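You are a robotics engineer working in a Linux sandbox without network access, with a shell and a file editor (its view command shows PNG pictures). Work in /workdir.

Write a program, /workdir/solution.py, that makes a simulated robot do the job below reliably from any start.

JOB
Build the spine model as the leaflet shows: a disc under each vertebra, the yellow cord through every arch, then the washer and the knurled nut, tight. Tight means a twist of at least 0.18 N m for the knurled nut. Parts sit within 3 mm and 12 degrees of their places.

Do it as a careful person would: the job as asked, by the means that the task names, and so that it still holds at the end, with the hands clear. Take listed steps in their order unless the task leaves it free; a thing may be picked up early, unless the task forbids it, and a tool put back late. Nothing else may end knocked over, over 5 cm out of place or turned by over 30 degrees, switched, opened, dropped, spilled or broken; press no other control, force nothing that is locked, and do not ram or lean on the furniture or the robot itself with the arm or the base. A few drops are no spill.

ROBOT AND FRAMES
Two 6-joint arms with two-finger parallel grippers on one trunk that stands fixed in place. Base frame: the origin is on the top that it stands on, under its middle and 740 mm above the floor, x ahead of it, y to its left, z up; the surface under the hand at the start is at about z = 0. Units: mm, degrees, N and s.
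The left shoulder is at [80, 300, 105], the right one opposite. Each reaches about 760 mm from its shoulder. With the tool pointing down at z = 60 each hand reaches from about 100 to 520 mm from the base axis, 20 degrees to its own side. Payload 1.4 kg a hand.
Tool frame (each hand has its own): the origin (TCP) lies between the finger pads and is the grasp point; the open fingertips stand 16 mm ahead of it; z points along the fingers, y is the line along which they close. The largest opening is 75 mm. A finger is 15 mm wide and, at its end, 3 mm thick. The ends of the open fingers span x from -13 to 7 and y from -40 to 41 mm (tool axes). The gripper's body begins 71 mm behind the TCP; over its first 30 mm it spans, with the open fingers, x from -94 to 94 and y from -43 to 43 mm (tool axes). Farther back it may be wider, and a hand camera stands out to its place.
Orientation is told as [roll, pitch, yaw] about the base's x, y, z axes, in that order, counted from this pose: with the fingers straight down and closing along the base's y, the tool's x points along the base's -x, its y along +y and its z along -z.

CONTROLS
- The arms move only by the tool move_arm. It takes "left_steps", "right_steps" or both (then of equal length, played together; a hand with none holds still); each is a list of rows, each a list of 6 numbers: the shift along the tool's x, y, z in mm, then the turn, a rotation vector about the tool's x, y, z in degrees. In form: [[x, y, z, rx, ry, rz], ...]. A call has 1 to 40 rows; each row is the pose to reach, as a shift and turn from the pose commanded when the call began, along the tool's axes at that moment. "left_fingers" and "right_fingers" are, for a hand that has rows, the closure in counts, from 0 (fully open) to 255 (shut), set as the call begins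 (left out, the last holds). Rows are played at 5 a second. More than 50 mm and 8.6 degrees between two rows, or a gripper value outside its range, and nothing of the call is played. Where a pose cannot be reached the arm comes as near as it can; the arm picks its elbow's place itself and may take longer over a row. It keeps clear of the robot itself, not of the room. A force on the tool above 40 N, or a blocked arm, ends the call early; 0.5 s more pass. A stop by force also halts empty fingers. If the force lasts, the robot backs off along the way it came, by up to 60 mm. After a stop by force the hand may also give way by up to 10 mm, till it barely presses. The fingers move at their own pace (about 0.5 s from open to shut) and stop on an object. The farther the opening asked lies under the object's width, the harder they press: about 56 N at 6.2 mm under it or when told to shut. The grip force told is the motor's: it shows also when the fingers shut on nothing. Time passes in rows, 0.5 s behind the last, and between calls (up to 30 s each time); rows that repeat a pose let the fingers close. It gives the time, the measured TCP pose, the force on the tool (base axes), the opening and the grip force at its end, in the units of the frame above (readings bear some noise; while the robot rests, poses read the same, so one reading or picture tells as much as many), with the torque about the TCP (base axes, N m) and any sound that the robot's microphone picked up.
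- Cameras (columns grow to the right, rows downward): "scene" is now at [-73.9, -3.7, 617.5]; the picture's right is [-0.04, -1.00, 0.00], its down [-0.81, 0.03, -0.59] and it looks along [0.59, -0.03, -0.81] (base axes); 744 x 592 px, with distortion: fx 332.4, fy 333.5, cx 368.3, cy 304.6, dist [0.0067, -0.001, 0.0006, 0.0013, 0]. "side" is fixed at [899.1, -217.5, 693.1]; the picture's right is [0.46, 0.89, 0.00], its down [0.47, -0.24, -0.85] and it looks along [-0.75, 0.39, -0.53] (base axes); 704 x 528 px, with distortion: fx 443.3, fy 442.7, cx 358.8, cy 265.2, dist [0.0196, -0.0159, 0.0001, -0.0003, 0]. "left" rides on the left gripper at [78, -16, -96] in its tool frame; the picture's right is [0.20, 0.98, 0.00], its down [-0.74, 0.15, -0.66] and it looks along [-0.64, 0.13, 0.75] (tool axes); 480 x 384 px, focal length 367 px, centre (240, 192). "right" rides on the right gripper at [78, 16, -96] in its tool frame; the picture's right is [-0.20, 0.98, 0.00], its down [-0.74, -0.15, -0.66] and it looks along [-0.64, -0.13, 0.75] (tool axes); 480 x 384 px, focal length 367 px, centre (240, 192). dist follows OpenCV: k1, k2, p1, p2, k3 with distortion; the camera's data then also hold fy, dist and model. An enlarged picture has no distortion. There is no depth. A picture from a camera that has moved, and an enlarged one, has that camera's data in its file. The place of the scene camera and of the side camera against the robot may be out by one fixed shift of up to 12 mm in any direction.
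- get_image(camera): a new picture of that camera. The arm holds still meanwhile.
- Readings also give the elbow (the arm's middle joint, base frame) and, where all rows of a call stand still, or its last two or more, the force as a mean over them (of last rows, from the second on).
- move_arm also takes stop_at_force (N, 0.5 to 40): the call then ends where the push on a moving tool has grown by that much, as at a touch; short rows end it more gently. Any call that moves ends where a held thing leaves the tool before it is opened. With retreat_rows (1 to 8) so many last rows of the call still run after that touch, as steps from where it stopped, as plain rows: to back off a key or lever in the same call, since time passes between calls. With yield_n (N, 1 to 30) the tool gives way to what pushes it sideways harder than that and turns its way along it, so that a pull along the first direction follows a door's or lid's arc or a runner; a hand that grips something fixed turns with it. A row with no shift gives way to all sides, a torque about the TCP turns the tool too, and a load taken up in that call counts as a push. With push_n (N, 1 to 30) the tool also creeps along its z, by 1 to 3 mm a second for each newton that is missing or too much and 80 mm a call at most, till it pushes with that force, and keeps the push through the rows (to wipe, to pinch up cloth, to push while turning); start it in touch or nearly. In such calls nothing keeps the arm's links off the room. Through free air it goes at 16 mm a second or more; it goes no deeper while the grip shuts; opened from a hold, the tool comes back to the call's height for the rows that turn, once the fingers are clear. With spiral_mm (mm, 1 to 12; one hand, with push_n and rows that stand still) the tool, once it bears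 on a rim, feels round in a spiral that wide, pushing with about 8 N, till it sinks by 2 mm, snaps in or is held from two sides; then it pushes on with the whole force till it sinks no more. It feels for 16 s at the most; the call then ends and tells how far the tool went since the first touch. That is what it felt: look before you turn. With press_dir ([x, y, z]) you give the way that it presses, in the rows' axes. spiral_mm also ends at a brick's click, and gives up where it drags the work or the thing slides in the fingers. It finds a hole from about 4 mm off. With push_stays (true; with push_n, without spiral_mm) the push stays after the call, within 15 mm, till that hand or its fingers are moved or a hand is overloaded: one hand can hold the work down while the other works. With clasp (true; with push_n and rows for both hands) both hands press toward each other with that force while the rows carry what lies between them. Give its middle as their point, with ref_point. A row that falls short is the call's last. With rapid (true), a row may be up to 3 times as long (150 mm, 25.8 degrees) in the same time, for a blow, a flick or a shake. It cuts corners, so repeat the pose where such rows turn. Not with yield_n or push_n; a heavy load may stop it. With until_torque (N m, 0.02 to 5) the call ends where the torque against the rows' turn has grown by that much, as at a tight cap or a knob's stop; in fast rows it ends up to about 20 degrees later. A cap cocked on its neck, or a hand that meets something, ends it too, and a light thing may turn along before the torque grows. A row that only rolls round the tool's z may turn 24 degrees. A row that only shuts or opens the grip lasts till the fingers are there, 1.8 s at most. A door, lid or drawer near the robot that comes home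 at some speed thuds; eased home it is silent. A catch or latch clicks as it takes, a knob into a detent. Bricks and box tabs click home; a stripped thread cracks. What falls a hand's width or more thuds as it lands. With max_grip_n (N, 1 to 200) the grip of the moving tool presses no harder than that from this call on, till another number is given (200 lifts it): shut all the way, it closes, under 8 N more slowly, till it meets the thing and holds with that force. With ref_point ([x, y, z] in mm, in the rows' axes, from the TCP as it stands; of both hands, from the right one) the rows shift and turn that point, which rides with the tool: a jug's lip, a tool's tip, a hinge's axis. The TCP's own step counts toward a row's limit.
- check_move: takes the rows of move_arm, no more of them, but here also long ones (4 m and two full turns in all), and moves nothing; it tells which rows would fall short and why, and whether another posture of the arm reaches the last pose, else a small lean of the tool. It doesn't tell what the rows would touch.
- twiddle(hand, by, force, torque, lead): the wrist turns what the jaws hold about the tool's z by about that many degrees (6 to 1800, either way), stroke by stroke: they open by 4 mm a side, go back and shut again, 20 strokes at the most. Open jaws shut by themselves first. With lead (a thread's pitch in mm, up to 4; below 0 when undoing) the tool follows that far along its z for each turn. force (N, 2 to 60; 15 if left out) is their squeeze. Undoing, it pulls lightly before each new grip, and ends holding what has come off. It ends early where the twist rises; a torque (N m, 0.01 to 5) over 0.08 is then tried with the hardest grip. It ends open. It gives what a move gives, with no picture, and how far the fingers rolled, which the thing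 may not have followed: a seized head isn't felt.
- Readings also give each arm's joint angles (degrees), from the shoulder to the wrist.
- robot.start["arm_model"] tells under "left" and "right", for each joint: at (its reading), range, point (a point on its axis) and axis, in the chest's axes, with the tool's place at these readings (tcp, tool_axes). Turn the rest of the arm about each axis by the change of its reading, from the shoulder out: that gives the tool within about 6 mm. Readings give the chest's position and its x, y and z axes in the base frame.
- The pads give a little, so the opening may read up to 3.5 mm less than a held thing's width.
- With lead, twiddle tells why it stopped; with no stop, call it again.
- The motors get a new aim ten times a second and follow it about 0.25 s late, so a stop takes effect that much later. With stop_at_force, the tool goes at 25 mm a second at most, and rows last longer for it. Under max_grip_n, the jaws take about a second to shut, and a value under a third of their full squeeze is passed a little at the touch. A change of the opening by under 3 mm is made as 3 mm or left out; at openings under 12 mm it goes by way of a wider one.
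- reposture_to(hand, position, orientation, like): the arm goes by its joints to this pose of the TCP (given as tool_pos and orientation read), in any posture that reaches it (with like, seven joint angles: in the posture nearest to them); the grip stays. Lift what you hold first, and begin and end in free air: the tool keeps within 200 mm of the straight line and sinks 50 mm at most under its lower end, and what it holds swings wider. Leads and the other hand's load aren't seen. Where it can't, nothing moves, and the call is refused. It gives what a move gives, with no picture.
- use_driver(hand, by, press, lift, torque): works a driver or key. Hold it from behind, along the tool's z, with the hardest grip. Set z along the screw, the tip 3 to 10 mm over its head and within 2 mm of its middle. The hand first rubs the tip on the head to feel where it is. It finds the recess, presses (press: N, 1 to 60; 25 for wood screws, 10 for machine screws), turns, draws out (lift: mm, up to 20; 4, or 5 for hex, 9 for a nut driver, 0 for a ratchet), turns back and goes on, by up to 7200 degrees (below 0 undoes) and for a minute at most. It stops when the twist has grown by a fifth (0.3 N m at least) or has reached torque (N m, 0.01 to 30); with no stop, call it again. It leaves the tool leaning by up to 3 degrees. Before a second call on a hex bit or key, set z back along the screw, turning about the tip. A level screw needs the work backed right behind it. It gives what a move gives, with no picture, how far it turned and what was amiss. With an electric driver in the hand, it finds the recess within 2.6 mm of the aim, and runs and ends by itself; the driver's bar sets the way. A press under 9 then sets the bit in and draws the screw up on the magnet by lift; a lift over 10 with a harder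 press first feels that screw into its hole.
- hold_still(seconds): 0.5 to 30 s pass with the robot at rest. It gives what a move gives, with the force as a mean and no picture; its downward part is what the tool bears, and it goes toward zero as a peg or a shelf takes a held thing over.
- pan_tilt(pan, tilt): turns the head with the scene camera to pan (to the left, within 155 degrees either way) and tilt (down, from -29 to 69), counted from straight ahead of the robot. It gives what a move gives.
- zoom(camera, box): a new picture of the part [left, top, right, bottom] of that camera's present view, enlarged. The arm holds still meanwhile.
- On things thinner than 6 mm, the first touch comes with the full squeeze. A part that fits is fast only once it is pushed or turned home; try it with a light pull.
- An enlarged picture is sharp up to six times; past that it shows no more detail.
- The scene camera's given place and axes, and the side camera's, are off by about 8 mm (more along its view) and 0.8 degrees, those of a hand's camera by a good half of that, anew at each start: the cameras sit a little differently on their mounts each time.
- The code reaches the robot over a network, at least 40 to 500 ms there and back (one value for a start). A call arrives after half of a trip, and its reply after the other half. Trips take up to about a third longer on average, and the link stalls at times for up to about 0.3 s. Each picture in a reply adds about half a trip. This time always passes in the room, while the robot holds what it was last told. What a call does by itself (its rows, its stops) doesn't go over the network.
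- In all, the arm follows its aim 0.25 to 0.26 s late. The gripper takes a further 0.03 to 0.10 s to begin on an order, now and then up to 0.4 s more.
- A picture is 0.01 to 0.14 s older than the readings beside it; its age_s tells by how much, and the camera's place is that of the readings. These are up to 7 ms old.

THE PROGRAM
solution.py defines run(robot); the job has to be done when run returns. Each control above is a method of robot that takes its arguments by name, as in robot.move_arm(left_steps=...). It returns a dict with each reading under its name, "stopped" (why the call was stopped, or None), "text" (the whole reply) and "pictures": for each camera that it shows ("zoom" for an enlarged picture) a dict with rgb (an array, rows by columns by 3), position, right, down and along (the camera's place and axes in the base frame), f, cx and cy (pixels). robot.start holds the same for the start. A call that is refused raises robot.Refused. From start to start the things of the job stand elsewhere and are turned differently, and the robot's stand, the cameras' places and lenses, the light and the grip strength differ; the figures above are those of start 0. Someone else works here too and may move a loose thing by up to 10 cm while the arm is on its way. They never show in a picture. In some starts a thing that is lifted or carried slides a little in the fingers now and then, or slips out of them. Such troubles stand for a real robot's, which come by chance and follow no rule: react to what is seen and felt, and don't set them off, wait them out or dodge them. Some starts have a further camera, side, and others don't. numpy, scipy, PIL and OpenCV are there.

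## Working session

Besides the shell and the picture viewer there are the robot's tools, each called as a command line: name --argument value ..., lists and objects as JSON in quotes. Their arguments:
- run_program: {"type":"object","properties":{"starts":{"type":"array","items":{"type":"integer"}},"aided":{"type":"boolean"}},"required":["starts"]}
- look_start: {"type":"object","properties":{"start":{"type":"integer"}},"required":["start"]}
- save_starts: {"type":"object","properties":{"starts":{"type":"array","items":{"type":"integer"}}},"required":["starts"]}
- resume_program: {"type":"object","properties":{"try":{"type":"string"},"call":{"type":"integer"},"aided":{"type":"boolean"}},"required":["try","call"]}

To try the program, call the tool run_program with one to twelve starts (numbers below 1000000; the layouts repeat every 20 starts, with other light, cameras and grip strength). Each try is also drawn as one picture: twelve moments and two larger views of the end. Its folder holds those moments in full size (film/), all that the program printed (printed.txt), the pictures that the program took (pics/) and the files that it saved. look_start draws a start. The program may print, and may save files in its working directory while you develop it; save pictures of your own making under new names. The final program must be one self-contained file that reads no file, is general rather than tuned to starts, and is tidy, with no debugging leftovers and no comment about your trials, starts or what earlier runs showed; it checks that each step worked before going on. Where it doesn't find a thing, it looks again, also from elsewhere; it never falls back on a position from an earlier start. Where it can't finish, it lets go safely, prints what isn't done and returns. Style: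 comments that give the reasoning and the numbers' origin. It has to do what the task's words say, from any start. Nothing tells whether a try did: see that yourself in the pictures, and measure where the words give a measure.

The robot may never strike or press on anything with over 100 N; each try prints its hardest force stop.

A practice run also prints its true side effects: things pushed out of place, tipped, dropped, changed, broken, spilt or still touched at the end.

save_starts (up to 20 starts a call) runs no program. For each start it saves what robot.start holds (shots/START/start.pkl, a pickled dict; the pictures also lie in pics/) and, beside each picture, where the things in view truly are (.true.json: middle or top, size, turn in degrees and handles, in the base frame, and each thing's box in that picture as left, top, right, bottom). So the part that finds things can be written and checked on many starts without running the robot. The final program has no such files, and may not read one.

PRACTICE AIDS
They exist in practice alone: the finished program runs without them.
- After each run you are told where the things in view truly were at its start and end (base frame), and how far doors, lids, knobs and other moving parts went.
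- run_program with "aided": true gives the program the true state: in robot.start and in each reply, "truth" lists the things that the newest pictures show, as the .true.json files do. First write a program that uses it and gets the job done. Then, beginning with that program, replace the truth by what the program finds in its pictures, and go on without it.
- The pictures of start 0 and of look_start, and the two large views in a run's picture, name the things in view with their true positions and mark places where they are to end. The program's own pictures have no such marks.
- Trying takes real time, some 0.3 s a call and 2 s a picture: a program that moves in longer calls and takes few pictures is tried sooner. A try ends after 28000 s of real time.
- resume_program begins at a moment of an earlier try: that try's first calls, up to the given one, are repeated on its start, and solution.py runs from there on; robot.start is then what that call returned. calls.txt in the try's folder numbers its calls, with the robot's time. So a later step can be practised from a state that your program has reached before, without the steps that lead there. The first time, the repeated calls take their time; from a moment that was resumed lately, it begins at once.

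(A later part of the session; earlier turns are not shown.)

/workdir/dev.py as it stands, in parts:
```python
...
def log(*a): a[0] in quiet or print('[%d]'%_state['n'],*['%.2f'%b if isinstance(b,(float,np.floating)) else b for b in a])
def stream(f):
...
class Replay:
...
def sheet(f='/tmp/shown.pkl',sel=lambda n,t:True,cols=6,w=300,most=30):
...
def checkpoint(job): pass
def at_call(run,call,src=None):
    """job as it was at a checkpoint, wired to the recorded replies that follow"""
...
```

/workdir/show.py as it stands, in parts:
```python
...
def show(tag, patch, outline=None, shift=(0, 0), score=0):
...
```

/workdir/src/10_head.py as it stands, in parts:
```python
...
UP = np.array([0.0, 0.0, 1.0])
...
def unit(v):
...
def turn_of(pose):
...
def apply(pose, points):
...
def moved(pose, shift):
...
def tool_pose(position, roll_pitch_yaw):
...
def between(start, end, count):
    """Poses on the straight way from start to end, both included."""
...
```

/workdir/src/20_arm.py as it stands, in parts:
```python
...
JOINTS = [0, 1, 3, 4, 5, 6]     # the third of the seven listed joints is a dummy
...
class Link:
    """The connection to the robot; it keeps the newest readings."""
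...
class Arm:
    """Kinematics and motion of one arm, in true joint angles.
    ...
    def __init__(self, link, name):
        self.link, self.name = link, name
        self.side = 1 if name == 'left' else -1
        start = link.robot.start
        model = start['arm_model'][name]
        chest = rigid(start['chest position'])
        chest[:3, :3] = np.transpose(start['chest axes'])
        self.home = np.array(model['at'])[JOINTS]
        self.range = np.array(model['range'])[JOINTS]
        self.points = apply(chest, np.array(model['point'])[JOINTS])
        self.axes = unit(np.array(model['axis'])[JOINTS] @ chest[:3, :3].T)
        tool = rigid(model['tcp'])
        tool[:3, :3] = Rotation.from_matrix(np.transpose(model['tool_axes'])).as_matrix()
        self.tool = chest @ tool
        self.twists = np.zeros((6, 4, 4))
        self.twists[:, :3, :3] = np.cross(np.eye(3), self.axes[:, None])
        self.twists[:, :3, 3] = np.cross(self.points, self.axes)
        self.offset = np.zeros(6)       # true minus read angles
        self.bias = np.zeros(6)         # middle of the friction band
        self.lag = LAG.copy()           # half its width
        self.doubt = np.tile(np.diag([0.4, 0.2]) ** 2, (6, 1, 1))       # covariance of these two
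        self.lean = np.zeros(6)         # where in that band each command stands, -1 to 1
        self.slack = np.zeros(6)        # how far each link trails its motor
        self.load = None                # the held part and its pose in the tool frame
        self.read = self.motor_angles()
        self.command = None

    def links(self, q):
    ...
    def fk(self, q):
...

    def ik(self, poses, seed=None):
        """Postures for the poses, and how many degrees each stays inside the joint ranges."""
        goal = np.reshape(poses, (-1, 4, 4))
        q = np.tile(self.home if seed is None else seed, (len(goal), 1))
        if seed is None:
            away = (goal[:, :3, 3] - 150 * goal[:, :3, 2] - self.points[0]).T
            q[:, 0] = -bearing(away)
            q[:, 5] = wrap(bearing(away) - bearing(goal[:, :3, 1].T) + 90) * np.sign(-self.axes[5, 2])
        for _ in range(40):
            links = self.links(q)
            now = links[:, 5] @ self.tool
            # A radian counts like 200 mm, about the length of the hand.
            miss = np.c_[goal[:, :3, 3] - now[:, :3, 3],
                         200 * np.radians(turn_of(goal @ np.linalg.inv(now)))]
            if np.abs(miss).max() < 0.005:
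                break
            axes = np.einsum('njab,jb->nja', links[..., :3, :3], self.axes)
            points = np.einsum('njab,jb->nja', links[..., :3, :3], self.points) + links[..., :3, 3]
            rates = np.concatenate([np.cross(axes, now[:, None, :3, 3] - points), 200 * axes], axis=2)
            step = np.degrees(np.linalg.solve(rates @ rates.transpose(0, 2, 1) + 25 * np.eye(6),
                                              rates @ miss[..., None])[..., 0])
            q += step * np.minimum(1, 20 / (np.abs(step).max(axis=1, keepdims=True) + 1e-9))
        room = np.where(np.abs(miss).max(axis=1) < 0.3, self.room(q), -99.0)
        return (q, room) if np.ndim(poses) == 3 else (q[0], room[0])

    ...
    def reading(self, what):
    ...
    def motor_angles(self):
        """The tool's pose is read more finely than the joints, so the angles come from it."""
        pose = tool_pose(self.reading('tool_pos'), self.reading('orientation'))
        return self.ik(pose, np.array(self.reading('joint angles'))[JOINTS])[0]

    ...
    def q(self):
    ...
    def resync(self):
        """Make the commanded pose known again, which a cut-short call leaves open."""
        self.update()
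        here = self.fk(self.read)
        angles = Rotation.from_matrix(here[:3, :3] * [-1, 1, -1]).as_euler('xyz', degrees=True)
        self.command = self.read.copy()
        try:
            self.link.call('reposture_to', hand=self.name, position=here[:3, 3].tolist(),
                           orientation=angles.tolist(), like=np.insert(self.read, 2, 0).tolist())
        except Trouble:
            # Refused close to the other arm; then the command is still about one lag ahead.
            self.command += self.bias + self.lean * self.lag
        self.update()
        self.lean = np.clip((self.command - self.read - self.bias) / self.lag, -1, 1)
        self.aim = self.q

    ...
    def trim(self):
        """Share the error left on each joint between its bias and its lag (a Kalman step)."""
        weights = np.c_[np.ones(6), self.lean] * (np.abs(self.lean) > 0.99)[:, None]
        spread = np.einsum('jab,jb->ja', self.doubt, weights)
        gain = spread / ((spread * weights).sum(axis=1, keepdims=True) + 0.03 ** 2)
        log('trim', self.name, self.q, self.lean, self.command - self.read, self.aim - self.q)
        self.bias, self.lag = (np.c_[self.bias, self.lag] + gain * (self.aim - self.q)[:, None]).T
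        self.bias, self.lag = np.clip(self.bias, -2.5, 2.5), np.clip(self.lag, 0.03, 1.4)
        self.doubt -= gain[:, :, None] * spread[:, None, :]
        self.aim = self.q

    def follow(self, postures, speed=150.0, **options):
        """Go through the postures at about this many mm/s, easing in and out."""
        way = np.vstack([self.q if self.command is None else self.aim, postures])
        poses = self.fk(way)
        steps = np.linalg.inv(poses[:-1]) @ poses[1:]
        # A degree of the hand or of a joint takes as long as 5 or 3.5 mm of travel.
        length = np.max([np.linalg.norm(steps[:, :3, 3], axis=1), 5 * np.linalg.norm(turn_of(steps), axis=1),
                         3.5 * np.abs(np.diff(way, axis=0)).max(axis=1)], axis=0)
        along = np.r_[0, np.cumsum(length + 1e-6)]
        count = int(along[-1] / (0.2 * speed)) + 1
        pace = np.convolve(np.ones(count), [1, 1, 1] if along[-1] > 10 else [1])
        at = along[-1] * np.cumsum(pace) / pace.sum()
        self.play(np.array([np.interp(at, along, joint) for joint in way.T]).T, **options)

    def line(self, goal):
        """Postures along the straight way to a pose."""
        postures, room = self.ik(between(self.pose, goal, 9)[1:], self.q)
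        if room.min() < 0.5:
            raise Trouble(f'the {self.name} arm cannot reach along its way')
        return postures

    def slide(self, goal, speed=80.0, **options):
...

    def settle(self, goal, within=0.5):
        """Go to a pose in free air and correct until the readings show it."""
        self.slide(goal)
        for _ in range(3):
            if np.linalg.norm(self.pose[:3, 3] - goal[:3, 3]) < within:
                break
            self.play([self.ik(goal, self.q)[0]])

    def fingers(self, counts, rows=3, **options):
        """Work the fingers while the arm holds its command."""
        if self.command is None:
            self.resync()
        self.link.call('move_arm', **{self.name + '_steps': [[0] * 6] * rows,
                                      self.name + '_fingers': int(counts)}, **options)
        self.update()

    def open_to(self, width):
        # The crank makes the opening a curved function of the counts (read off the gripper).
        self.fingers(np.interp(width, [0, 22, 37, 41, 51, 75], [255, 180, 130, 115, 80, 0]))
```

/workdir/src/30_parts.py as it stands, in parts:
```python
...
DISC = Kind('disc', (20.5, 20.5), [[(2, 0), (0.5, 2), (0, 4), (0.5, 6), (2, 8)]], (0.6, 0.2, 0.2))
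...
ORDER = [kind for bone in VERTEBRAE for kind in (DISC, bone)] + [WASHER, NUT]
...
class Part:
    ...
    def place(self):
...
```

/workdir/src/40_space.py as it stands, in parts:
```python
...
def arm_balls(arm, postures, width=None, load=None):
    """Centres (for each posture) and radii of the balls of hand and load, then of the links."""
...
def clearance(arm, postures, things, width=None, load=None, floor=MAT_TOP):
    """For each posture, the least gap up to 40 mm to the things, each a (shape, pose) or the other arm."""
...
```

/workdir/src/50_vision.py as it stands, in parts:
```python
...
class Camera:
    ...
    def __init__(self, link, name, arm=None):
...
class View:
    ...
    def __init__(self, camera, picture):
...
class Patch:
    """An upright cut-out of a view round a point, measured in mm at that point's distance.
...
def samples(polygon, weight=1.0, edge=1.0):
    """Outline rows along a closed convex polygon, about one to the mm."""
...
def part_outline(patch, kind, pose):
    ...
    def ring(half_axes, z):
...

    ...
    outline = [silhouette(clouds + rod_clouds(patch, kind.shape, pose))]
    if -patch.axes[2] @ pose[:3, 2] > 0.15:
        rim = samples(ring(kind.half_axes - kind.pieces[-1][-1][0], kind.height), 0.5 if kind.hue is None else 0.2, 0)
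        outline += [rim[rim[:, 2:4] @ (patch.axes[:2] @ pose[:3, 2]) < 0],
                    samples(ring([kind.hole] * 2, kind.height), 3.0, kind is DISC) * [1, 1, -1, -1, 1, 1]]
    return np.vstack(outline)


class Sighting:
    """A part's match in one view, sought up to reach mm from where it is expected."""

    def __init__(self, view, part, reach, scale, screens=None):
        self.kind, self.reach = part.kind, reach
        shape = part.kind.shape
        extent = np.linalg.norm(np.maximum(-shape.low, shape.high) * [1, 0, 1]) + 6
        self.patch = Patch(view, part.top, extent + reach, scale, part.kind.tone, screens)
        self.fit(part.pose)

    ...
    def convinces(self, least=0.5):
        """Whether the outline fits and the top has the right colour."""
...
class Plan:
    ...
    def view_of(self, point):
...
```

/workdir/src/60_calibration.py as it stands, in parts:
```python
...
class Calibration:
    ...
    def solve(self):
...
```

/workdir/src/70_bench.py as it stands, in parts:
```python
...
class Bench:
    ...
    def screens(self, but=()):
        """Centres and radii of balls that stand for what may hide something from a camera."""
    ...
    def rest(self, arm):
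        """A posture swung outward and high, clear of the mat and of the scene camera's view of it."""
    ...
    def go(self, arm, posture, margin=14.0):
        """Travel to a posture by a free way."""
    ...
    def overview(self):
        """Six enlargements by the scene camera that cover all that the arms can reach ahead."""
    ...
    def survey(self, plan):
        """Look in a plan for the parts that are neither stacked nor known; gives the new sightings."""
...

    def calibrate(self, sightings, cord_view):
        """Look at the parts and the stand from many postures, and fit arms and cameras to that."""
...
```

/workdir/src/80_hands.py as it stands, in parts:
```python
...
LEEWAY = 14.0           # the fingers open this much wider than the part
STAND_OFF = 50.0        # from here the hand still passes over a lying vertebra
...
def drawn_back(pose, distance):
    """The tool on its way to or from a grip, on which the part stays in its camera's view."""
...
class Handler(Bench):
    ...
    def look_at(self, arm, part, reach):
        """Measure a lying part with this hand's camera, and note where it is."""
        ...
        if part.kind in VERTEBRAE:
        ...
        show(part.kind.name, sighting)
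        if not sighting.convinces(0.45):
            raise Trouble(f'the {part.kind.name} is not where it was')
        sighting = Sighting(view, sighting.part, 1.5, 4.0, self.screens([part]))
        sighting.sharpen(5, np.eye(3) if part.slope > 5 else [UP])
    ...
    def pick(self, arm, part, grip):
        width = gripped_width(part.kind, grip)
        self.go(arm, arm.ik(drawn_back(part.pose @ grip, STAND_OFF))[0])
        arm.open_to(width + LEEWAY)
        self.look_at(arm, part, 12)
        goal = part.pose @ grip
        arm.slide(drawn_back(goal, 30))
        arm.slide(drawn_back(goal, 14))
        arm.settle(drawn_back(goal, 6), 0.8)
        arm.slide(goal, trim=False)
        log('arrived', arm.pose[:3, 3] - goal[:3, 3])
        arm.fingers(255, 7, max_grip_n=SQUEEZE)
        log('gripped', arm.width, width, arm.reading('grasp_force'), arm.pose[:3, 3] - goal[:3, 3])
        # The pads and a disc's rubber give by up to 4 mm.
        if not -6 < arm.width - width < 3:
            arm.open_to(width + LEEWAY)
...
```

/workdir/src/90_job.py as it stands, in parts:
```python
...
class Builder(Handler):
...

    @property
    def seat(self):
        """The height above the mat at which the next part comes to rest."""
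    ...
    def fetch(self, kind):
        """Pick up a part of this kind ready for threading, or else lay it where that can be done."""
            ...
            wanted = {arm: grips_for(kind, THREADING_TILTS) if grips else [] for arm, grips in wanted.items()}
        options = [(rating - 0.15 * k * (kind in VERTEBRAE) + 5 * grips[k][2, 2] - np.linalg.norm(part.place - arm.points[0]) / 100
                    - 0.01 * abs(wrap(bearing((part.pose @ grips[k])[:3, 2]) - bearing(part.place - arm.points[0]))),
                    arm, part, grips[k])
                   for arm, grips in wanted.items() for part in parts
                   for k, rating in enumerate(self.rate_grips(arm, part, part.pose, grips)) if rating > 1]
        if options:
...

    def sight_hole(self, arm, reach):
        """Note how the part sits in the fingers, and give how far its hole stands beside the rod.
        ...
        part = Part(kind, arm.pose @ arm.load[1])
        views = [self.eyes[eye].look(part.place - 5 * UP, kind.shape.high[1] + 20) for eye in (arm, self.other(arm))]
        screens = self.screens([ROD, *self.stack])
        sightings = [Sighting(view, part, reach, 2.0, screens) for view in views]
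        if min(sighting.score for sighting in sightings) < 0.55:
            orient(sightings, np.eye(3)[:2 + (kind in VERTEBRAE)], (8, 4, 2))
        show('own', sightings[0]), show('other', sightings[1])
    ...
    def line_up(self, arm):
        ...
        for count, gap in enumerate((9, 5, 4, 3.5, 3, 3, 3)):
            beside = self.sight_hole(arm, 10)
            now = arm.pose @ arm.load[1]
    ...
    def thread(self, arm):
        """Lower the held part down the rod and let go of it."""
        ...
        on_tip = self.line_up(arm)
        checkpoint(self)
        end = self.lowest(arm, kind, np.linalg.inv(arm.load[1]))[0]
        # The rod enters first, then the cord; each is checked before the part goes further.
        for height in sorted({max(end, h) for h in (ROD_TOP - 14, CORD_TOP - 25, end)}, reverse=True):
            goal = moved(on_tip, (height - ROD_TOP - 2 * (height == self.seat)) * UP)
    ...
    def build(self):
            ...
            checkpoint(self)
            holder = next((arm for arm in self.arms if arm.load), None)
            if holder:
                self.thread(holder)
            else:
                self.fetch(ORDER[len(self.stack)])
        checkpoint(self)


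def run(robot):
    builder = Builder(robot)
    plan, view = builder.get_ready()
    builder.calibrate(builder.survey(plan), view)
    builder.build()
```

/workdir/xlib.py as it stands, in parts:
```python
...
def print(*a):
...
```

```bash
cd /workdir && grep -E '^\[(10[3-9]|11[0-3]) ' runs/015_start3/out.txt | grep trim | cut -c1-220; python3 -c "
from dev import *
C=stream('runs/015_start3/replay.pkl')
for n in range(107,116): print(n,C[n-63][2]['left_tool_pos'],C[n-63][2]['left_force'])
sheet('runs/015_start3/shown.pkl',lambda n,t:n in (80,95,153) and t in('own','other') or n in (106,129,184,191,136) and t not in ('rod','own','other'),5,320)"
```

```text
[103 181s] trim right [-54.6  -32.84 104.32  63.24  92.     1.47] [-1. -1.  1. -1.  1.  1.] [-0.66 -0.46  0.57 -0.68 -0.78 -0.33] [-0.41  0.13  0.11  0.03 -2.   -1.47]
[104 186s] trim left [ 64.82  57.51  36.44  57.56 126.68  48.47] [-1.  1. -1.  1.  1.  1.] [-0.31  0.84  0.32 -0.24  0.62  0.16] [ 0.05  0.29  0.86 -0.65  0.11 -0.07]
[107 189s] trim left [ 64.32  62.62  31.93  58.51 127.42  48.95] [-1.  1. -1.  1.  1.  1.] [-0.41  0.72  0.13 -0.73  0.16  0.04] [-0.39 -0.12 -0.19 -0.5  -0.46 -0.12]
[108 191s] trim left [ 63.17  63.85  32.79  54.71 126.43  47.57] [-1.  1.  1. -1. -1. -1.] [-0.33  0.51  0.99 -0.98 -0.45 -0.29] [ 0.03 -0.22  0.01  0.65  0.19  0.46]
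[109 192s] trim left [ 62.8   64.08  33.33  53.79 126.43  47.57] [-1.    1.    1.   -1.   -0.52  0.33] [-0.29  0.79  0.7  -0.61 -0.25  0.05] [ 0.05  0.25 -0.29  0.39  0.02  0.07]
[110 193s] trim left [ 62.8   64.89  32.27  54.1  126.43  47.57] [-0.1   1.   -1.    1.   -0.04  1.  ] [-0.12  0.17  0.78 -0.35  0.01  0.34] [ 0.05 -0.56  0.77  0.07  0.02  0.07]
[111 194s] trim left [ 62.8   64.2   34.34  52.74 126.43  47.59] [ 0.81 -1.    1.    1.    0.43  1.  ] [ 0.11 -0.5  -0.35  1.18  0.02  0.21] [ 0.05  0.13 -1.3   1.44  0.02  0.05]
[112 195s] trim left [ 62.87  64.05  34.42  53.51 126.54  47.63] [ 1.    1.   -1.    1.    0.91  1.  ] [ 0.11  0.58 -1.43  1.49  0.11  0.2 ] [-0.02  0.27 -1.38  0.66 -0.08  0.  ]
107 [379.1, -199.8, 63.8] [-2.0, 2.7, 0.6]
108 [391.2, -203.8, 51.0] [-0.4, 0.8, 0.5]
109 [395.2, -202.9, 47.0] [1.6, -4.3, 1.0]
110 [393.8, -204.9, 44.4] [-3.2, 7.2, -0.6]
111 [393.2, -204.8, 41.7] [0.5, -1.9, 0.5]
112 [391.4, -202.1, 41.4] [-2.2, 6.8, -1.4]
113 [396.9, -203.9, 47.5] [0.4, 0.5, -0.5]
114 [397.6, -204.8, 47.5] [-1.0, 1.1, 0.8]
115 [370.3, -200.2, 83.9] [0.5, 0.4, -1.7]
14 shown
```

View /tmp/a.png

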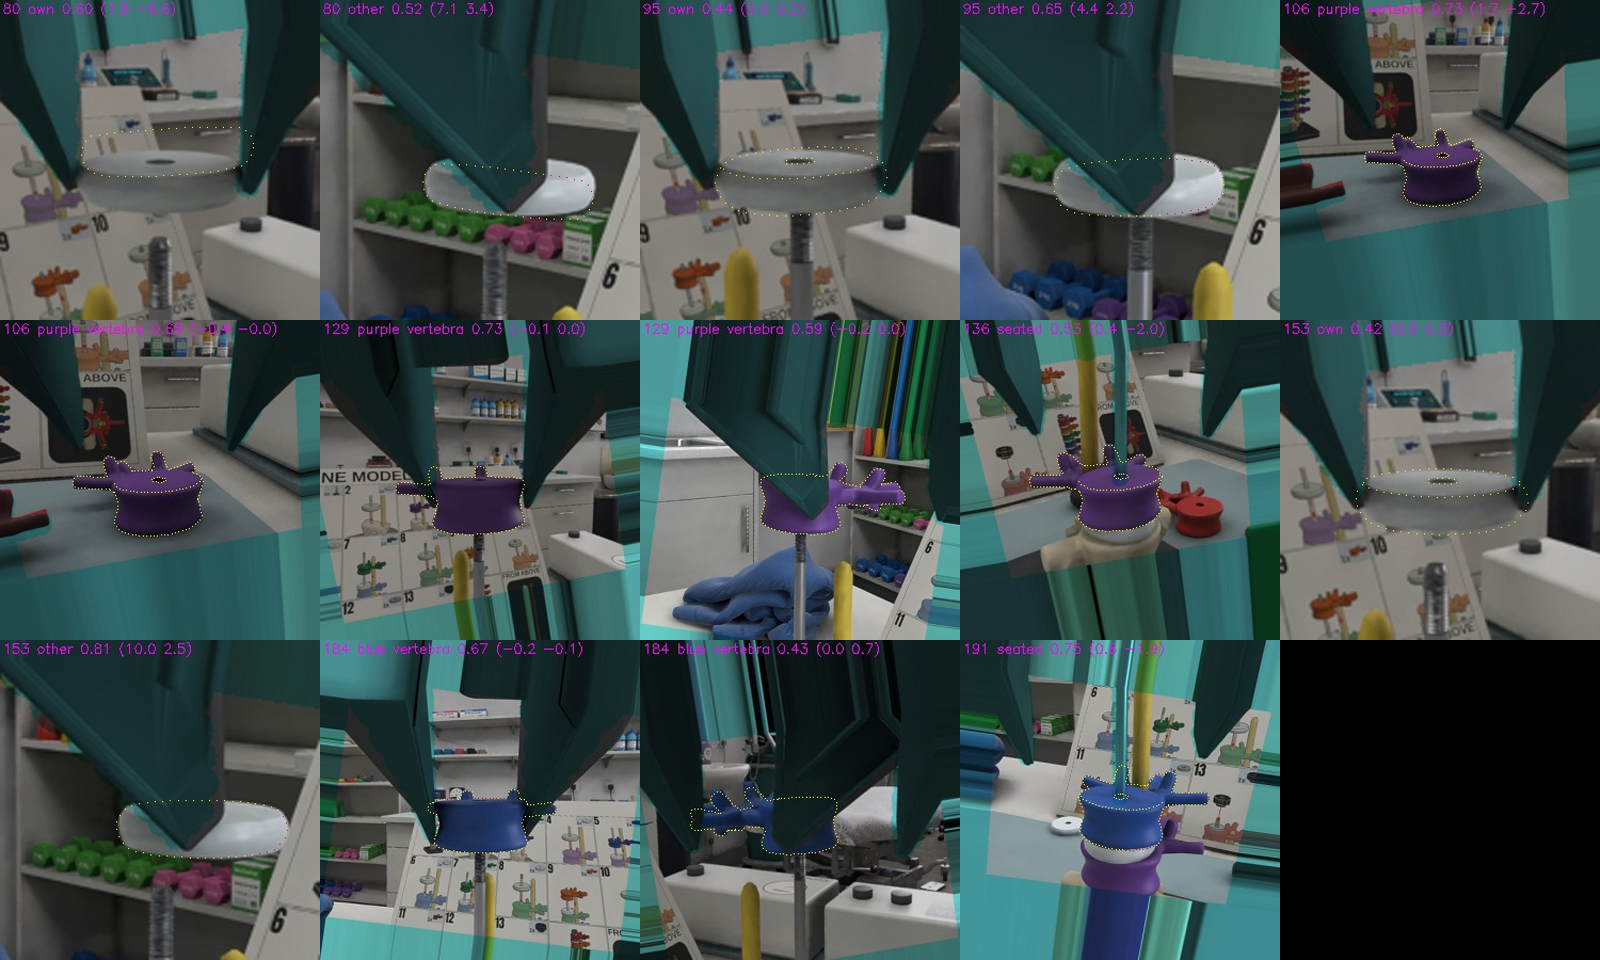

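```bash
cd /workdir && python3 -c "
from dev import *
C=stream('runs/015_start3/replay.pkl'); b=at_call('015_start3',63); arm=b.arms[0]
D=[]
for n in range(64,195):
    if 'left_joint angles' not in C[n-63][2]: continue
    b.link.reply=C[n-63][2]; j=np.array(arm.reading('joint angles'))[JOINTS]; D.append(arm.motor_angles()-j)
    if 103<n<116: print(n,j,D[-1],arm.reading('elbow'))
print(np.mean(D,0),np.std(D,0), arm.range.T)
"
```

```text
104 [ 66.1  56.6  37.1  55.  129.2  49.1] [-0.01 -0.06  0.17 -0.22 -0.   -0.01] [156.9, 80.2, 249.9]
105 [ 66.1  57.   37.   55.  129.2  49.1] [ 0.01  0.23 -0.46  0.28  0.03  0.1 ] [158.0, 79.0, 249.0]
107 [ 65.3  61.4  33.3  55.4 129.9  49.5] [-0.01  0.26 -0.53  0.34  0.04  0.06] [165.1, 71.0, 230.9]
108 [ 64.2  62.8  33.8  51.8 128.7  48. ] [-0.05  0.09 -0.18  0.04 -0.01 -0.02] [170.9, 71.0, 226.0]
109 [ 63.8  63.1  34.3  50.8 128.8  48.1] [-0.03  0.02 -0.13  0.12 -0.07 -0.  ] [173.1, 71.0, 224.9]
110 [ 64.   64.2  32.5  51.8 128.8  48.1] [-0.03 -0.27  0.61 -0.47 -0.1  -0.09] [173.1, 67.9, 220.1]
111 [ 64.1  63.1  35.4  49.7 128.9  48.2] [-0.03  0.13 -0.23  0.17  0.02  0.  ] [171.9, 69.9, 224.9]
112 [ 64.2  63.1  35.3  50.7 129.1  48.2] [-0.06 -0.01 -0.04  0.04 -0.05  0.04] [171.0, 70.0, 224.9]
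113 [ 63.7  63.4  33.7  50.7 128.9  47.9] [-0.   -0.1   0.19 -0.14 -0.08 -0.02] [173.2, 70.1, 223.0]
114 [ 63.6  63.6  33.3  50.7 128.3  47.8] [-0.05  0.01 -0.1   0.07  0.01 -0.03] [174.1, 69.9, 223.2]
115 [ 65.8  62.   27.   61.3 129.   50.1] [ 0.06  0.1  -0.09  0.14  0.09  0.04] [164.0, 69.1, 229.0]
[-0.01  0.02  0.02 -0.03 -0.01 -0.01] [0.04 0.07 0.13 0.1  0.06 0.05] [[-148.  -88.    2.  -88.    2. -118.]
 [ 173.  118.  175.   88.  178.  118.]]
```

```bash
cd /workdir && python3 - <<'E'
s=open('src/20_arm.py').read()
a=s.index("        for _ in range(40):\n            links = self.links(q)"); b=s.index("        room = np.where(np.abs(miss)")
s=s[:a]+'''        for _ in range(40):
            step, miss = self.toward(q, goal, 5)
            if np.abs(miss).max() < 0.005:
                break
            q += step * np.minimum(1, 20 / (np.abs(step).max(axis=1, keepdims=True) + 1e-9))
'''+s[b:]
s=s.replace('''    def ik(self, poses, seed=None):''','''    def toward(self, q, goal, damping):
        """A damped least-squares step from postures toward poses, and by how much they miss these."""
        links = self.links(q)
        now = links[:, 5] @ self.tool
        # A radian counts like 200 mm, about the length of the hand.
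        miss = np.c_[goal[:, :3, 3] - now[:, :3, 3], 200 * np.radians(turn_of(goal @ np.linalg.inv(now)))]
        axes = np.einsum('njab,jb->nja', links[..., :3, :3], self.axes)
        points = np.einsum('njab,jb->nja', links[..., :3, :3], self.points) + links[..., :3, 3]
        rates = np.concatenate([np.cross(axes, now[:, None, :3, 3] - points), 200 * axes], axis=2)
        step = np.linalg.solve(rates @ rates.transpose(0, 2, 1) + damping ** 2 * np.eye(6), rates @ miss[..., None])
        return np.degrees(step[..., 0]), miss

    def ik(self, poses, seed=None):''')
a=s.index('''        """The tool's pose is read more finely'''); b=s.index("    @property\n    def q(")
s=s[:a]+'''        """The joints' readings (good to 1 mrad), bettered by that of the tool's pose (good to 0.1 mm)."""
        angles = np.array(self.reading('joint angles'))[JOINTS]
        pose = tool_pose(self.reading('tool_pos'), self.reading('orientation'))
        return angles + self.toward(angles[None], pose[None], 100)[0][0]

'''+s[b:]
a=s.index("        self.bias, self.lag = (np.c_[self.bias"); b=s.index("        self.doubt -= gain")
s=s[:a]+'''        change = gain * (self.aim - self.q)[:, None]
        # One odd reading must not spoil a lag; with the elbow nearly straight they are all odd.
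        lag = np.clip(self.lag + np.clip(change[:, 1], -0.12, 0.12) * (self.q[2] > 50), 0.03, 1.4)
        self.bias = np.clip(self.bias + (change * weights).sum(axis=1) - self.lean * (lag - self.lag), -2.5, 2.5)
        self.lag = lag
'''+s[b:]
a=s.index("    def settle("); b=s.index("    def fingers(")
s=s[:a]+s[b:]
a=s.index("    def open_to(")
s=s[:a]+'''    def open_to(self, width):
        self.fingers(counts_for(width))


def counts_for(width):
    """The crank makes the opening a curved function of the counts (read off the gripper)."""
    return int(np.interp(width, [0, 22, 37, 41, 51, 75], [255, 180, 130, 115, 80, 0]))
'''
open('src/20_arm.py','w').write(s)

s=open('src/50_vision.py').read()
s=s.replace('''    if -patch.axes[2] @ pose[:3, 2] > 0.15:
        rim = samples(ring(kind.half_axes - kind.pieces[-1][-1][0], kind.height), 0.5 if kind.hue is None else 0.2, 0)
        outline += [rim[rim[:, 2:4] @ (patch.axes[:2] @ pose[:3, 2]) < 0],
                    samples(ring([kind.hole] * 2, kind.height), 3.0, kind is DISC) * [1, 1, -1, -1, 1, 1]]
''','''    # The top's edges fade out as the view gets grazing.
    plain = min(1, 5 * unit(patch.eye - pose[:3, 3] - kind.height * pose[:3, 2]) @ pose[:3, 2] - 0.15)
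    if plain > 0:
        rim = samples(ring(kind.half_axes - kind.pieces[-1][-1][0], kind.height), plain * (0.5 if kind.hue is None else 0.2), 0)
        outline += [rim[rim[:, 2:4] @ (patch.axes[:2] @ pose[:3, 2]) < 0],
                    samples(ring([kind.hole] * 2, kind.height), 3 * plain, kind is DISC) * [1, 1, -1, -1, 1, 1]]
''')
s=s.replace('''    def __init__(self, view, part, reach, scale, screens=None):
        self.kind, self.reach''','''    def __init__(self, view, part, reach, scale, screens=None):
        self.kind, self.reach''')
s=s.replace('''        self.patch = Patch(view, part.top, extent + reach, scale, part.kind.tone, screens)''','''        # A disc is lighter than the mat, but not than what shows behind it once it is lifted.
        tone = part.kind.tone * (part.kind is not DISC or part.place[2] < 40)
        self.patch = Patch(view, part.top, extent + np.max(reach), scale, tone, screens)''')
open('src/50_vision.py','w').write(s)

s=open('src/80_hands.py').read()
a=s.index("        self.go(arm, arm.ik(drawn_back(part.pose @ grip, STAND_OFF))[0])"); b=s.index("        arm.fingers(255, 7")
s=s[:a]+'''        arm.open_to(width + LEEWAY)
        self.go(arm, arm.ik(drawn_back(part.pose @ grip, STAND_OFF))[0])
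        self.look_at(arm, part, 12)
        goal = part.pose @ grip
        arm.slide(drawn_back(goal, 24))
        arm.slide(drawn_back(goal, 8))
        # The fingertips may now touch the mat, so the rest is not used for trimming.
        arm.slide(goal, trim=False)
        log('arrived', arm.pose[:3, 3] - goal[:3, 3])
        if arm.pose[2, 3] - goal[2, 3] > 0.7:
            arm.slide(moved(goal, (goal[2, 3] - arm.pose[2, 3]) * UP), trim=False)
'''+s[b:]
s=s.replace('''        if not sighting.convinces(0.45):
''','''        if not sighting.convinces(0.45):
            self.loose.remove(part)
''')
open('src/80_hands.py','w').write(s)

s=open('src/20_arm.py').read()
s=s.replace("self.ik(between(self.pose, goal, 9)[1:], self.q)","self.ik(between(self.fk(self.aim), goal, 9)[1:], self.aim)")
s=s.replace("        self.command = None\n","        self.command, self.aim = None, self.q\n").replace("self.q if self.command is None else self.aim","self.aim")
open('src/20_arm.py','w').write(s)

s=open('src/70_bench.py').read()
s=s.replace('''    def calibrate(self''','''    def review(self):
        """Rest both arms, forget the parts that are no longer where they were, and seek them anew."""
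        for arm in self.arms:
            self.go(arm, self.rest(arm))
        plan = self.overview()
        for part in list(self.loose):
            sighting = Sighting(plan.view_of(part.top), part, 5, 1.2, self.screens([part]))
            if sighting.shown > 0.7 and not sighting.convinces():
                show('gone ' + part.kind.name, sighting)
                self.loose.remove(part)
        self.survey(plan)

    def calibrate(self''',1)
open('src/70_bench.py','w').write(s)

s=open('src/90_job.py').read()
s=s.replace("def sight_hole(self, arm, reach):","def sight_hole(self, arm):").replace("self.sight_hole(arm, 10)","self.sight_hole(arm)")
s=s.replace('''        sightings = [Sighting(view, part, reach, 2.0, screens) for view in views]
        if min(sighting.score for sighting in sightings) < 0.55:
''','''        # The part can slide along the jaws, but not across them, nor by more than half its height.
        drop = kind.height / 3 + 1
        sightings = [Sighting(view, part, reach, 2.0, screens) for view, reach in zip(views, [(3, drop), (16, drop + 3)])]
        if min(sighting.score for sighting in sightings) < 0.5:
''')
s=s.replace("kind.shape.high[1] + 20) for eye","kind.shape.high[0] * 0.7 + 24) for eye")
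a=s.index("            holder = next("); b=s.index("        checkpoint(self)\n\n\ndef run")
s=s[:a]+'''            holder = next((arm for arm in self.arms if arm.load), None)
            try:
                if holder:
                    self.thread(holder)
                else:
                    self.fetch(ORDER[len(self.stack)])
            except Trouble as trouble:
                log('TROUBLE', trouble)
                self.troubles = getattr(self, 'troubles', 0) + 1
                if self.troubles > 3:
                    raise
                for arm in self.arms:
                    if arm.load and arm.width < 15:
                        arm.load = None
                self.review()
'''+s[b:]
s=s.replace("np.linalg.norm(part.place - arm.points[0]) / 100\n","np.linalg.norm(part.place - arm.points[0]) / 100\n").replace("for arm, grips in wanted.items() for part in parts\n","for arm, grips in wanted.items() for part in parts if np.linalg.norm(part.place - arm.points[0]) < 560\n")
open('src/90_job.py','w').write(s)
E
python3 -c "
from dev import *
for n in (0,2,4,7,10,12,13,14):
    r=Replay(f'010_start{n}'); l=Link(r); A=[Arm(l,k) for k in ('left','right')]; l.reply=[c[2] for c in r.calls if 'left_tool_pos' in c[2]][-1]
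    print(n,[np.linalg.norm(a.fk(np.array(a.reading('joint angles'))[JOINTS])[:3,3]-a.reading('tool_pos')).round(1).item() for a in A],end=' ')
"; python3 build.py dev 015_start3:191
```

```text
0 [0.2, 0.4] 2 [0.5, 0.3] 4 [0.8, 0.5] 7 [0.4, 0.2] 10 [0.2, 0.2] 12 [0.3, 0.2] 13 [0.5, 0.6] 14 [0.5, 0.5] 1720 lines
```

resume_program --try "015_start3" --call 191

```text
start 3: the program ran to its end; ended at 451 s after 76 calls; force stops 0; side effects: none; picture: runs/016_start3/film.png
truly, at the start (base frame, mm): spine stand middle [294.0, 6.0, 129.0], turned -82.0 degrees; spinal disc middle [267.0, 107.0, 14.0], turned 101.0 degrees; purple vertebra middle [431.0, -187.0, 22.0], turned -72.0 degrees; spinal disc middle [311.0, 236.0, 14.0], turned -82.0 degrees; blue vertebra middle [351.0, 136.0, 22.0], turned -92.0 degrees; spinal disc middle [434.0, 169.0, 14.0], turned 12.0 degrees; green vertebra middle [263.0, -139.0, 22.0], turned -77.0 degrees; spinal disc middle [235.0, -239.0, 14.0], turned -82.0 degrees; orange vertebra middle [215.0, 206.0, 22.0], turned -90.0 degrees; spinal disc middle [324.0, -224.0, 14.0], turned -82.0 degrees; red vertebra middle [370.0, -109.0, 22.0], turned -88.0 degrees; thick washer middle [415.0, 99.0, 12.0], turned -82.0 degrees; knurled nut middle [435.0, -40.0, 18.0], turned -82.0 degrees; muscle stimulator middle [330.0, -374.0, 59.0], turned 6.0 degrees; blue shorts middle [455.0, 449.0, 33.0], its own corners (two of the hem, then the upper outer ends) [[507.0, 446.0, 1.0], [487.0, 564.0, 1.0], [378.0, 565.0, 5.0], [369.0, 414.0, 3.0]], the middle of its top edge [429.0, 525.0, 1.0], 19% lying open; green lead middle [468.0, -447.0, 13.0]
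truly, at the end (base frame, mm): spine stand middle [293.0, 7.0, 129.0], turned -83.0 degrees; spinal disc middle [282.0, 6.0, 107.0], turned 121.0 degrees; purple vertebra middle [308.0, 9.0, 91.0], turned -83.0 degrees; spinal disc middle [282.0, 6.0, 76.0], turned -75.0 degrees; blue vertebra middle [307.0, 11.0, 122.0], turned -79.0 degrees; spinal disc middle [282.0, 5.0, 138.0], turned -11.0 degrees; green vertebra middle [263.0, -139.0, 22.0], turned -77.0 degrees; spinal disc middle [235.0, -239.0, 14.0], turned -82.0 degrees; orange vertebra middle [215.0, 206.0, 22.0], turned -90.0 degrees; spinal disc middle [324.0, -224.0, 14.0], turned -82.0 degrees; red vertebra middle [370.0, -109.0, 22.0], turned -88.0 degrees; thick washer middle [415.0, 99.0, 12.0], turned -82.0 degrees; knurled nut middle [435.0, -40.0, 18.0], turned -82.0 degrees; spine model board middle [312.0, 9.0, 5.0], turned -82.0 degrees; muscle stimulator middle [330.0, -374.0, 59.0], turned 6.0 degrees; green plug middle [241.0, -473.0, 17.0], turned 97.0 degrees
CRASH
```

```bash
cd /workdir; ./o | grep -v -e checkpoint -e '] seen' | head -150; grep checkpoint runs/016_start3/out.txt | tail -3
```

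```text
[191 0s] fetch disc left 2.35 [426.77 171.47   9.07] az 0.00 above 16.56
[194 332s] TROUBLE the disc is not where it was
[202 342s] fetch disc left 2.99 [387.74 234.3   10.  ] az -20.00 above 16.56
[205 350s] look disc 0.70 [386.67 233.23  10.  ] [-1.07 -1.07  0.  ] 1.32 0.00
[208 355s] arrived [ 0.38 -1.21 -0.38]
[209 358s] gripped 37.10 41.00 23.60 [ 0.3  -1.78 -0.68]
[215 371s] beside [ 5.92 -5.95  0.  ] [-2.59 -4.14  0.  ] 12.64
[218 374s] beside [-1.64 -0.77  0.  ] [-0.79 -0.18 -0.  ] 8.08
[221 376s] beside [-0.44  0.15  0.  ] [-0.24 -0.14  0.  ] 4.06
[222 379s] lower 224.00 [ 0.33 -0.87 14.42] [-1.0, -0.2, 4.2]
[223 381s] TROUBLE the disc catches on its way down
[236 406s] beside [ 7.15 -2.67  0.  ] [-0.65  1.25 -0.  ] 14.02
[239 408s] beside [2.89 0.36 0.  ] [ 0.31 -1.19 -0.  ] 8.62
[242 410s] beside [-0.24 -0.42  0.  ] [ 0.5  -1.66  0.  ] 4.67
[243 413s] lower 224.00 [-0.14 -0.61 -0.16] [-0.1, -0.8, 1.0]
[244 416s] lower 191.00 [-0.29 -0.33  1.18] [0.1, -0.8, 0.9]
[245 418s] lower 124.00 [ 0.54 -1.83  4.52] [-0.2, 0.1, 3.9]
[249 423s] seated disc 0.76 [-1.58  1.57  2.62] [-0.56 -0.15 -1.43]
[249 423s] fetch green vertebra right 3.63 [ 233.12 -145.02   10.41] az 15.00 above 16.76
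[252 428s] look green vertebra 0.69 [ 234.37 -143.91   10.54] [1.26 1.11 0.13] 1.18 0.00
[254 431s] TROUBLE the right arm stopped: right hand out of reach, approached as far as the arm can
[262 440s] fetch green vertebra right 3.63 [ 234.37 -143.91   10.54] az 15.00 above 16.76
[265 448s] look green vertebra 0.75 [ 234.12 -144.12    9.2 ] [-0.25 -0.22 -1.34] 0.10 0.00
[267 451s] TROUBLE the right arm stopped: right hand out of reach, approached as far as the arm can
[267 451s] Traceback (most recent call last):
  File "solution.py", line 1717, in run
  File "solution.py", line 1655, in resume
  File "solution.py", line 1636, in build
  File "solution.py", line 1505, in fetch
  File "solution.py", line 1397, in pick
  File "solution.py", line 306, in slide
  File "solution.py", line 296, in follow
  File "solution.py", line 264, in play
<run_path>.Trouble: the right arm stopped: right hand out of reach, approached as far as the arm can

[267 451s] cpu 7.75
[242 410s] checkpoint
[249 423s] checkpoint
[262 440s] checkpoint
```

```bash
cd /workdir && ./o | grep -E '^\[(215|218|221|236|239|242) .*seen'; python3 -c "
from dev import *
C=stream('runs/016_start3/replay.pkl')
for n in (253,266): print([(k,v) for k,v in C[n-191][2].items() if 'reach' in k], C[n-191][2]['right_tool_pos'], C[n-191][2]['right_joint angles'],C[n-191][2]['right_orientation'])
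sheet('runs/016_start3/shown.pkl',lambda n,t:n in (221,236,242) and t in('disc','rod'),4,380)"
```

```text
[215 371s] seen left 0.52 [ 0.28 -2.07 -1.49] [2.17 4.44 0.08] rod 0.48 -1.00
[215 371s] seen right 0.75 [ 5.97 -7.99 -2.96] [2.58 3.94 0.09] rod 0.50 1.73
[218 374s] seen left 0.43 [-5.97  0.5   0.52] [ 0.87 -0.06  0.02] rod 0.68 -0.70
[218 374s] seen right 0.64 [ 6.21 -5.22 -1.19] [ 0.26 -0.14  0.  ] rod 0.60 1.67
[221 376s] seen left 0.38 [ 4.6  -0.   -0.91] [ 0.07 -0.16 -0.14] rod 0.78 -1.38
[221 376s] seen right 0.53 [11.25 -6.97 -2.09] [-0.46  0.37 -0.14] rod 0.68 1.64
[236 406s] seen left 0.51 [-3.12  1.67  0.7 ] [ 1.39 -2.96 -0.05] rod 0.47 -1.26
[236 406s] seen right 0.76 [ 6.85 -6.73 -1.15] [-0.28 -0.15 -0.  ] rod 0.53 1.88
[239 408s] seen left 0.45 [ 2.59 -1.29 -0.2 ] [-0.48  1.64 -0.1 ] rod 0.69 -1.09
[239 408s] seen right 0.57 [10.28 -8.17 -1.95] [-0.97  1.55 -0.12] rod 0.63 1.82
[242 410s] seen left 0.46 [ 1.59 -0.44 -0.28] [-0.32  0.34  0.  ] rod 0.74 -0.59
[242 410s] seen right 0.65 [ 8.02 -6.7  -1.67] [-0.1  -0.22 -0.  ] rod 0.68 1.77
[('right hand out of reach, approached as far as the arm can', "row 3 (row 3: the arm would meet the robot's body; short by 8.0 mm and 0.0 degrees)")] [214.2, -157.8, 60.9] [54.1, -48.1, 0.0, 156.3, 29.2, 110.8, 25.4] [4.4, -46.3, 18.6]
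[('right hand out of reach, approached as far as the arm can', "row 3 (row 3: the arm would meet the robot's body; short by 7.0 mm and 0.0 degrees)")] [215.1, -156.3, 62.4] [53.8, -48.3, 0.0, 156.4, 28.5, 110.0, 24.0] [4.4, -46.8, 19.9]
12 shown
```

View /tmp/a.png

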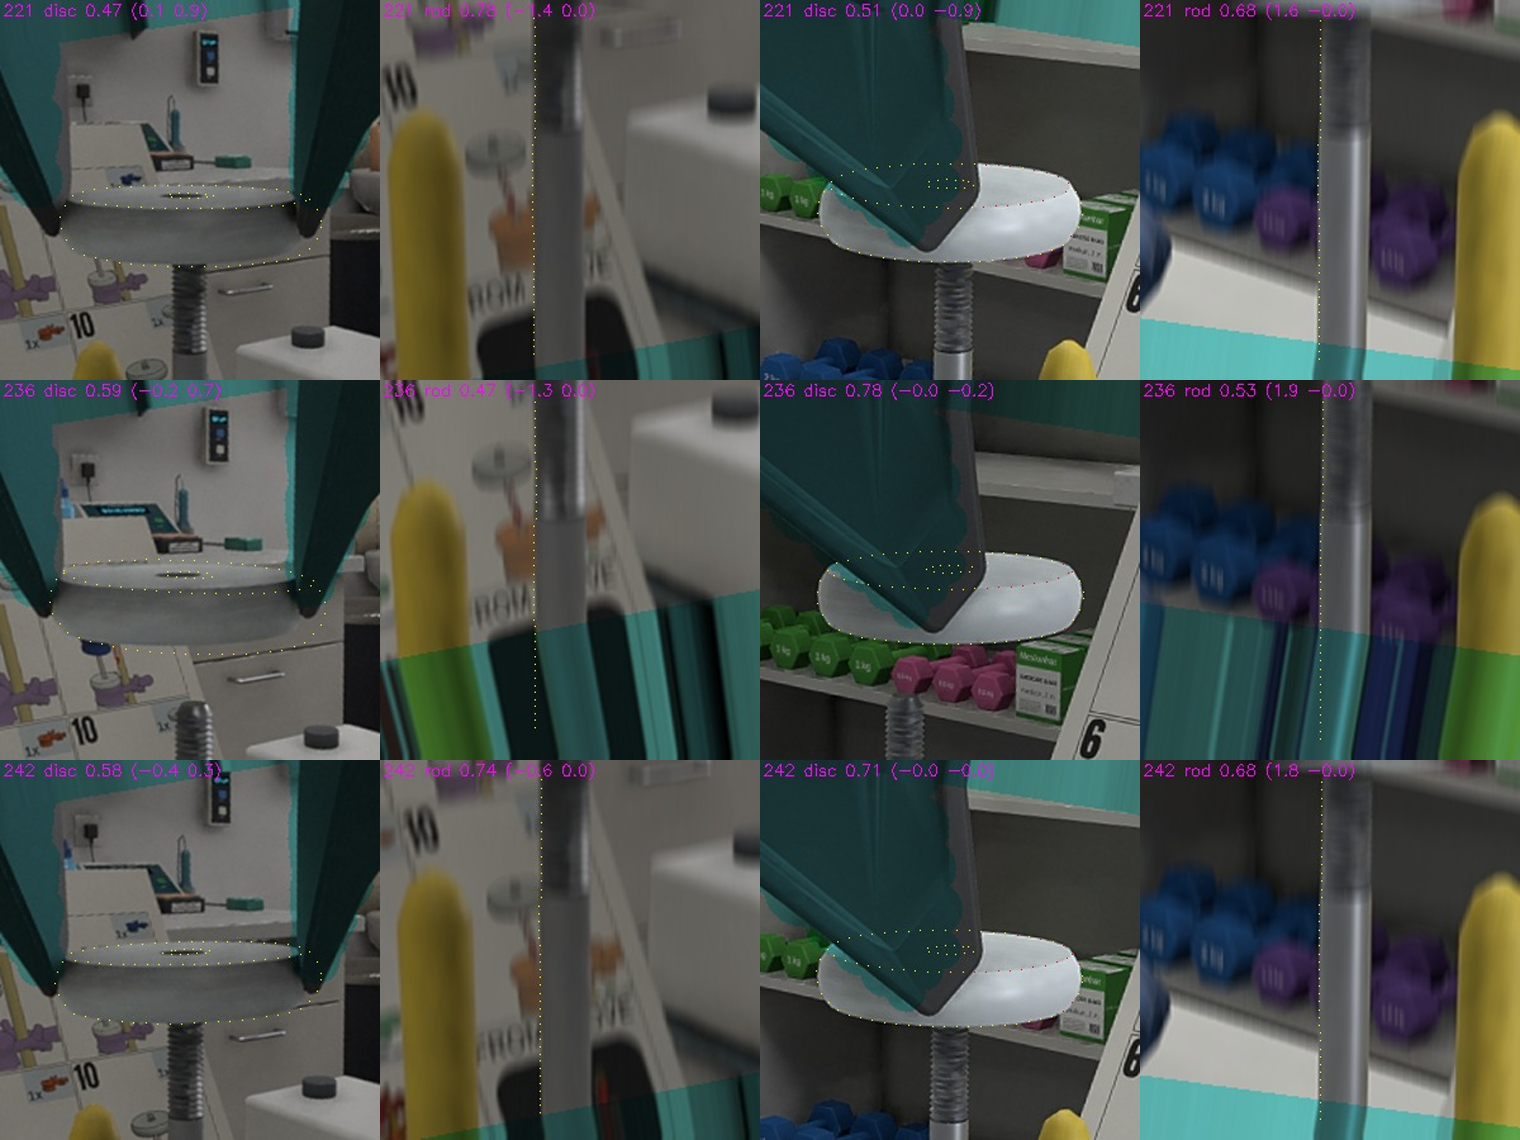

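```bash
cd /workdir && python3 -c "
from dev import *
b=at_call('016_start3',249); arm=b.arms[1]
q=np.array([54.1,-48.1,156.3,29.2,110.8,25.4]); c,r=arm_balls(arm,q[None],60); c=c[0]
L=arm.links(q); P=np.array([apply(L[j],arm.points[j]) for j in range(6)]); print(P); print(c[-12:-8],r[-12:-8])
print(clearance(arm,q[None],[],60,floor=-999))
im=cv2.imread('runs/016_start3/film.png'); print(im.shape); cv2.imwrite('/tmp/a.png',im[im.shape[0]*55//100:])
"
```

```text
[[  59.9  -300.     64.2 ]
 [  71.61 -283.79  105.1 ]
 [ -43.66 -442.95  281.46]
 [ 103.79 -239.24  261.87]
 [ 150.22 -175.16  234.13]
 [ 156.41 -187.97  183.17]]
[[  76.21 -193.24   73.44]
 [ 103.79 -239.24  261.87]
 [ 150.22 -175.16  234.13]
 [ 139.43 -190.07  217.21]] [18. 48. 42. 42.]
[35.39]
(1000, 1280, 3)
```

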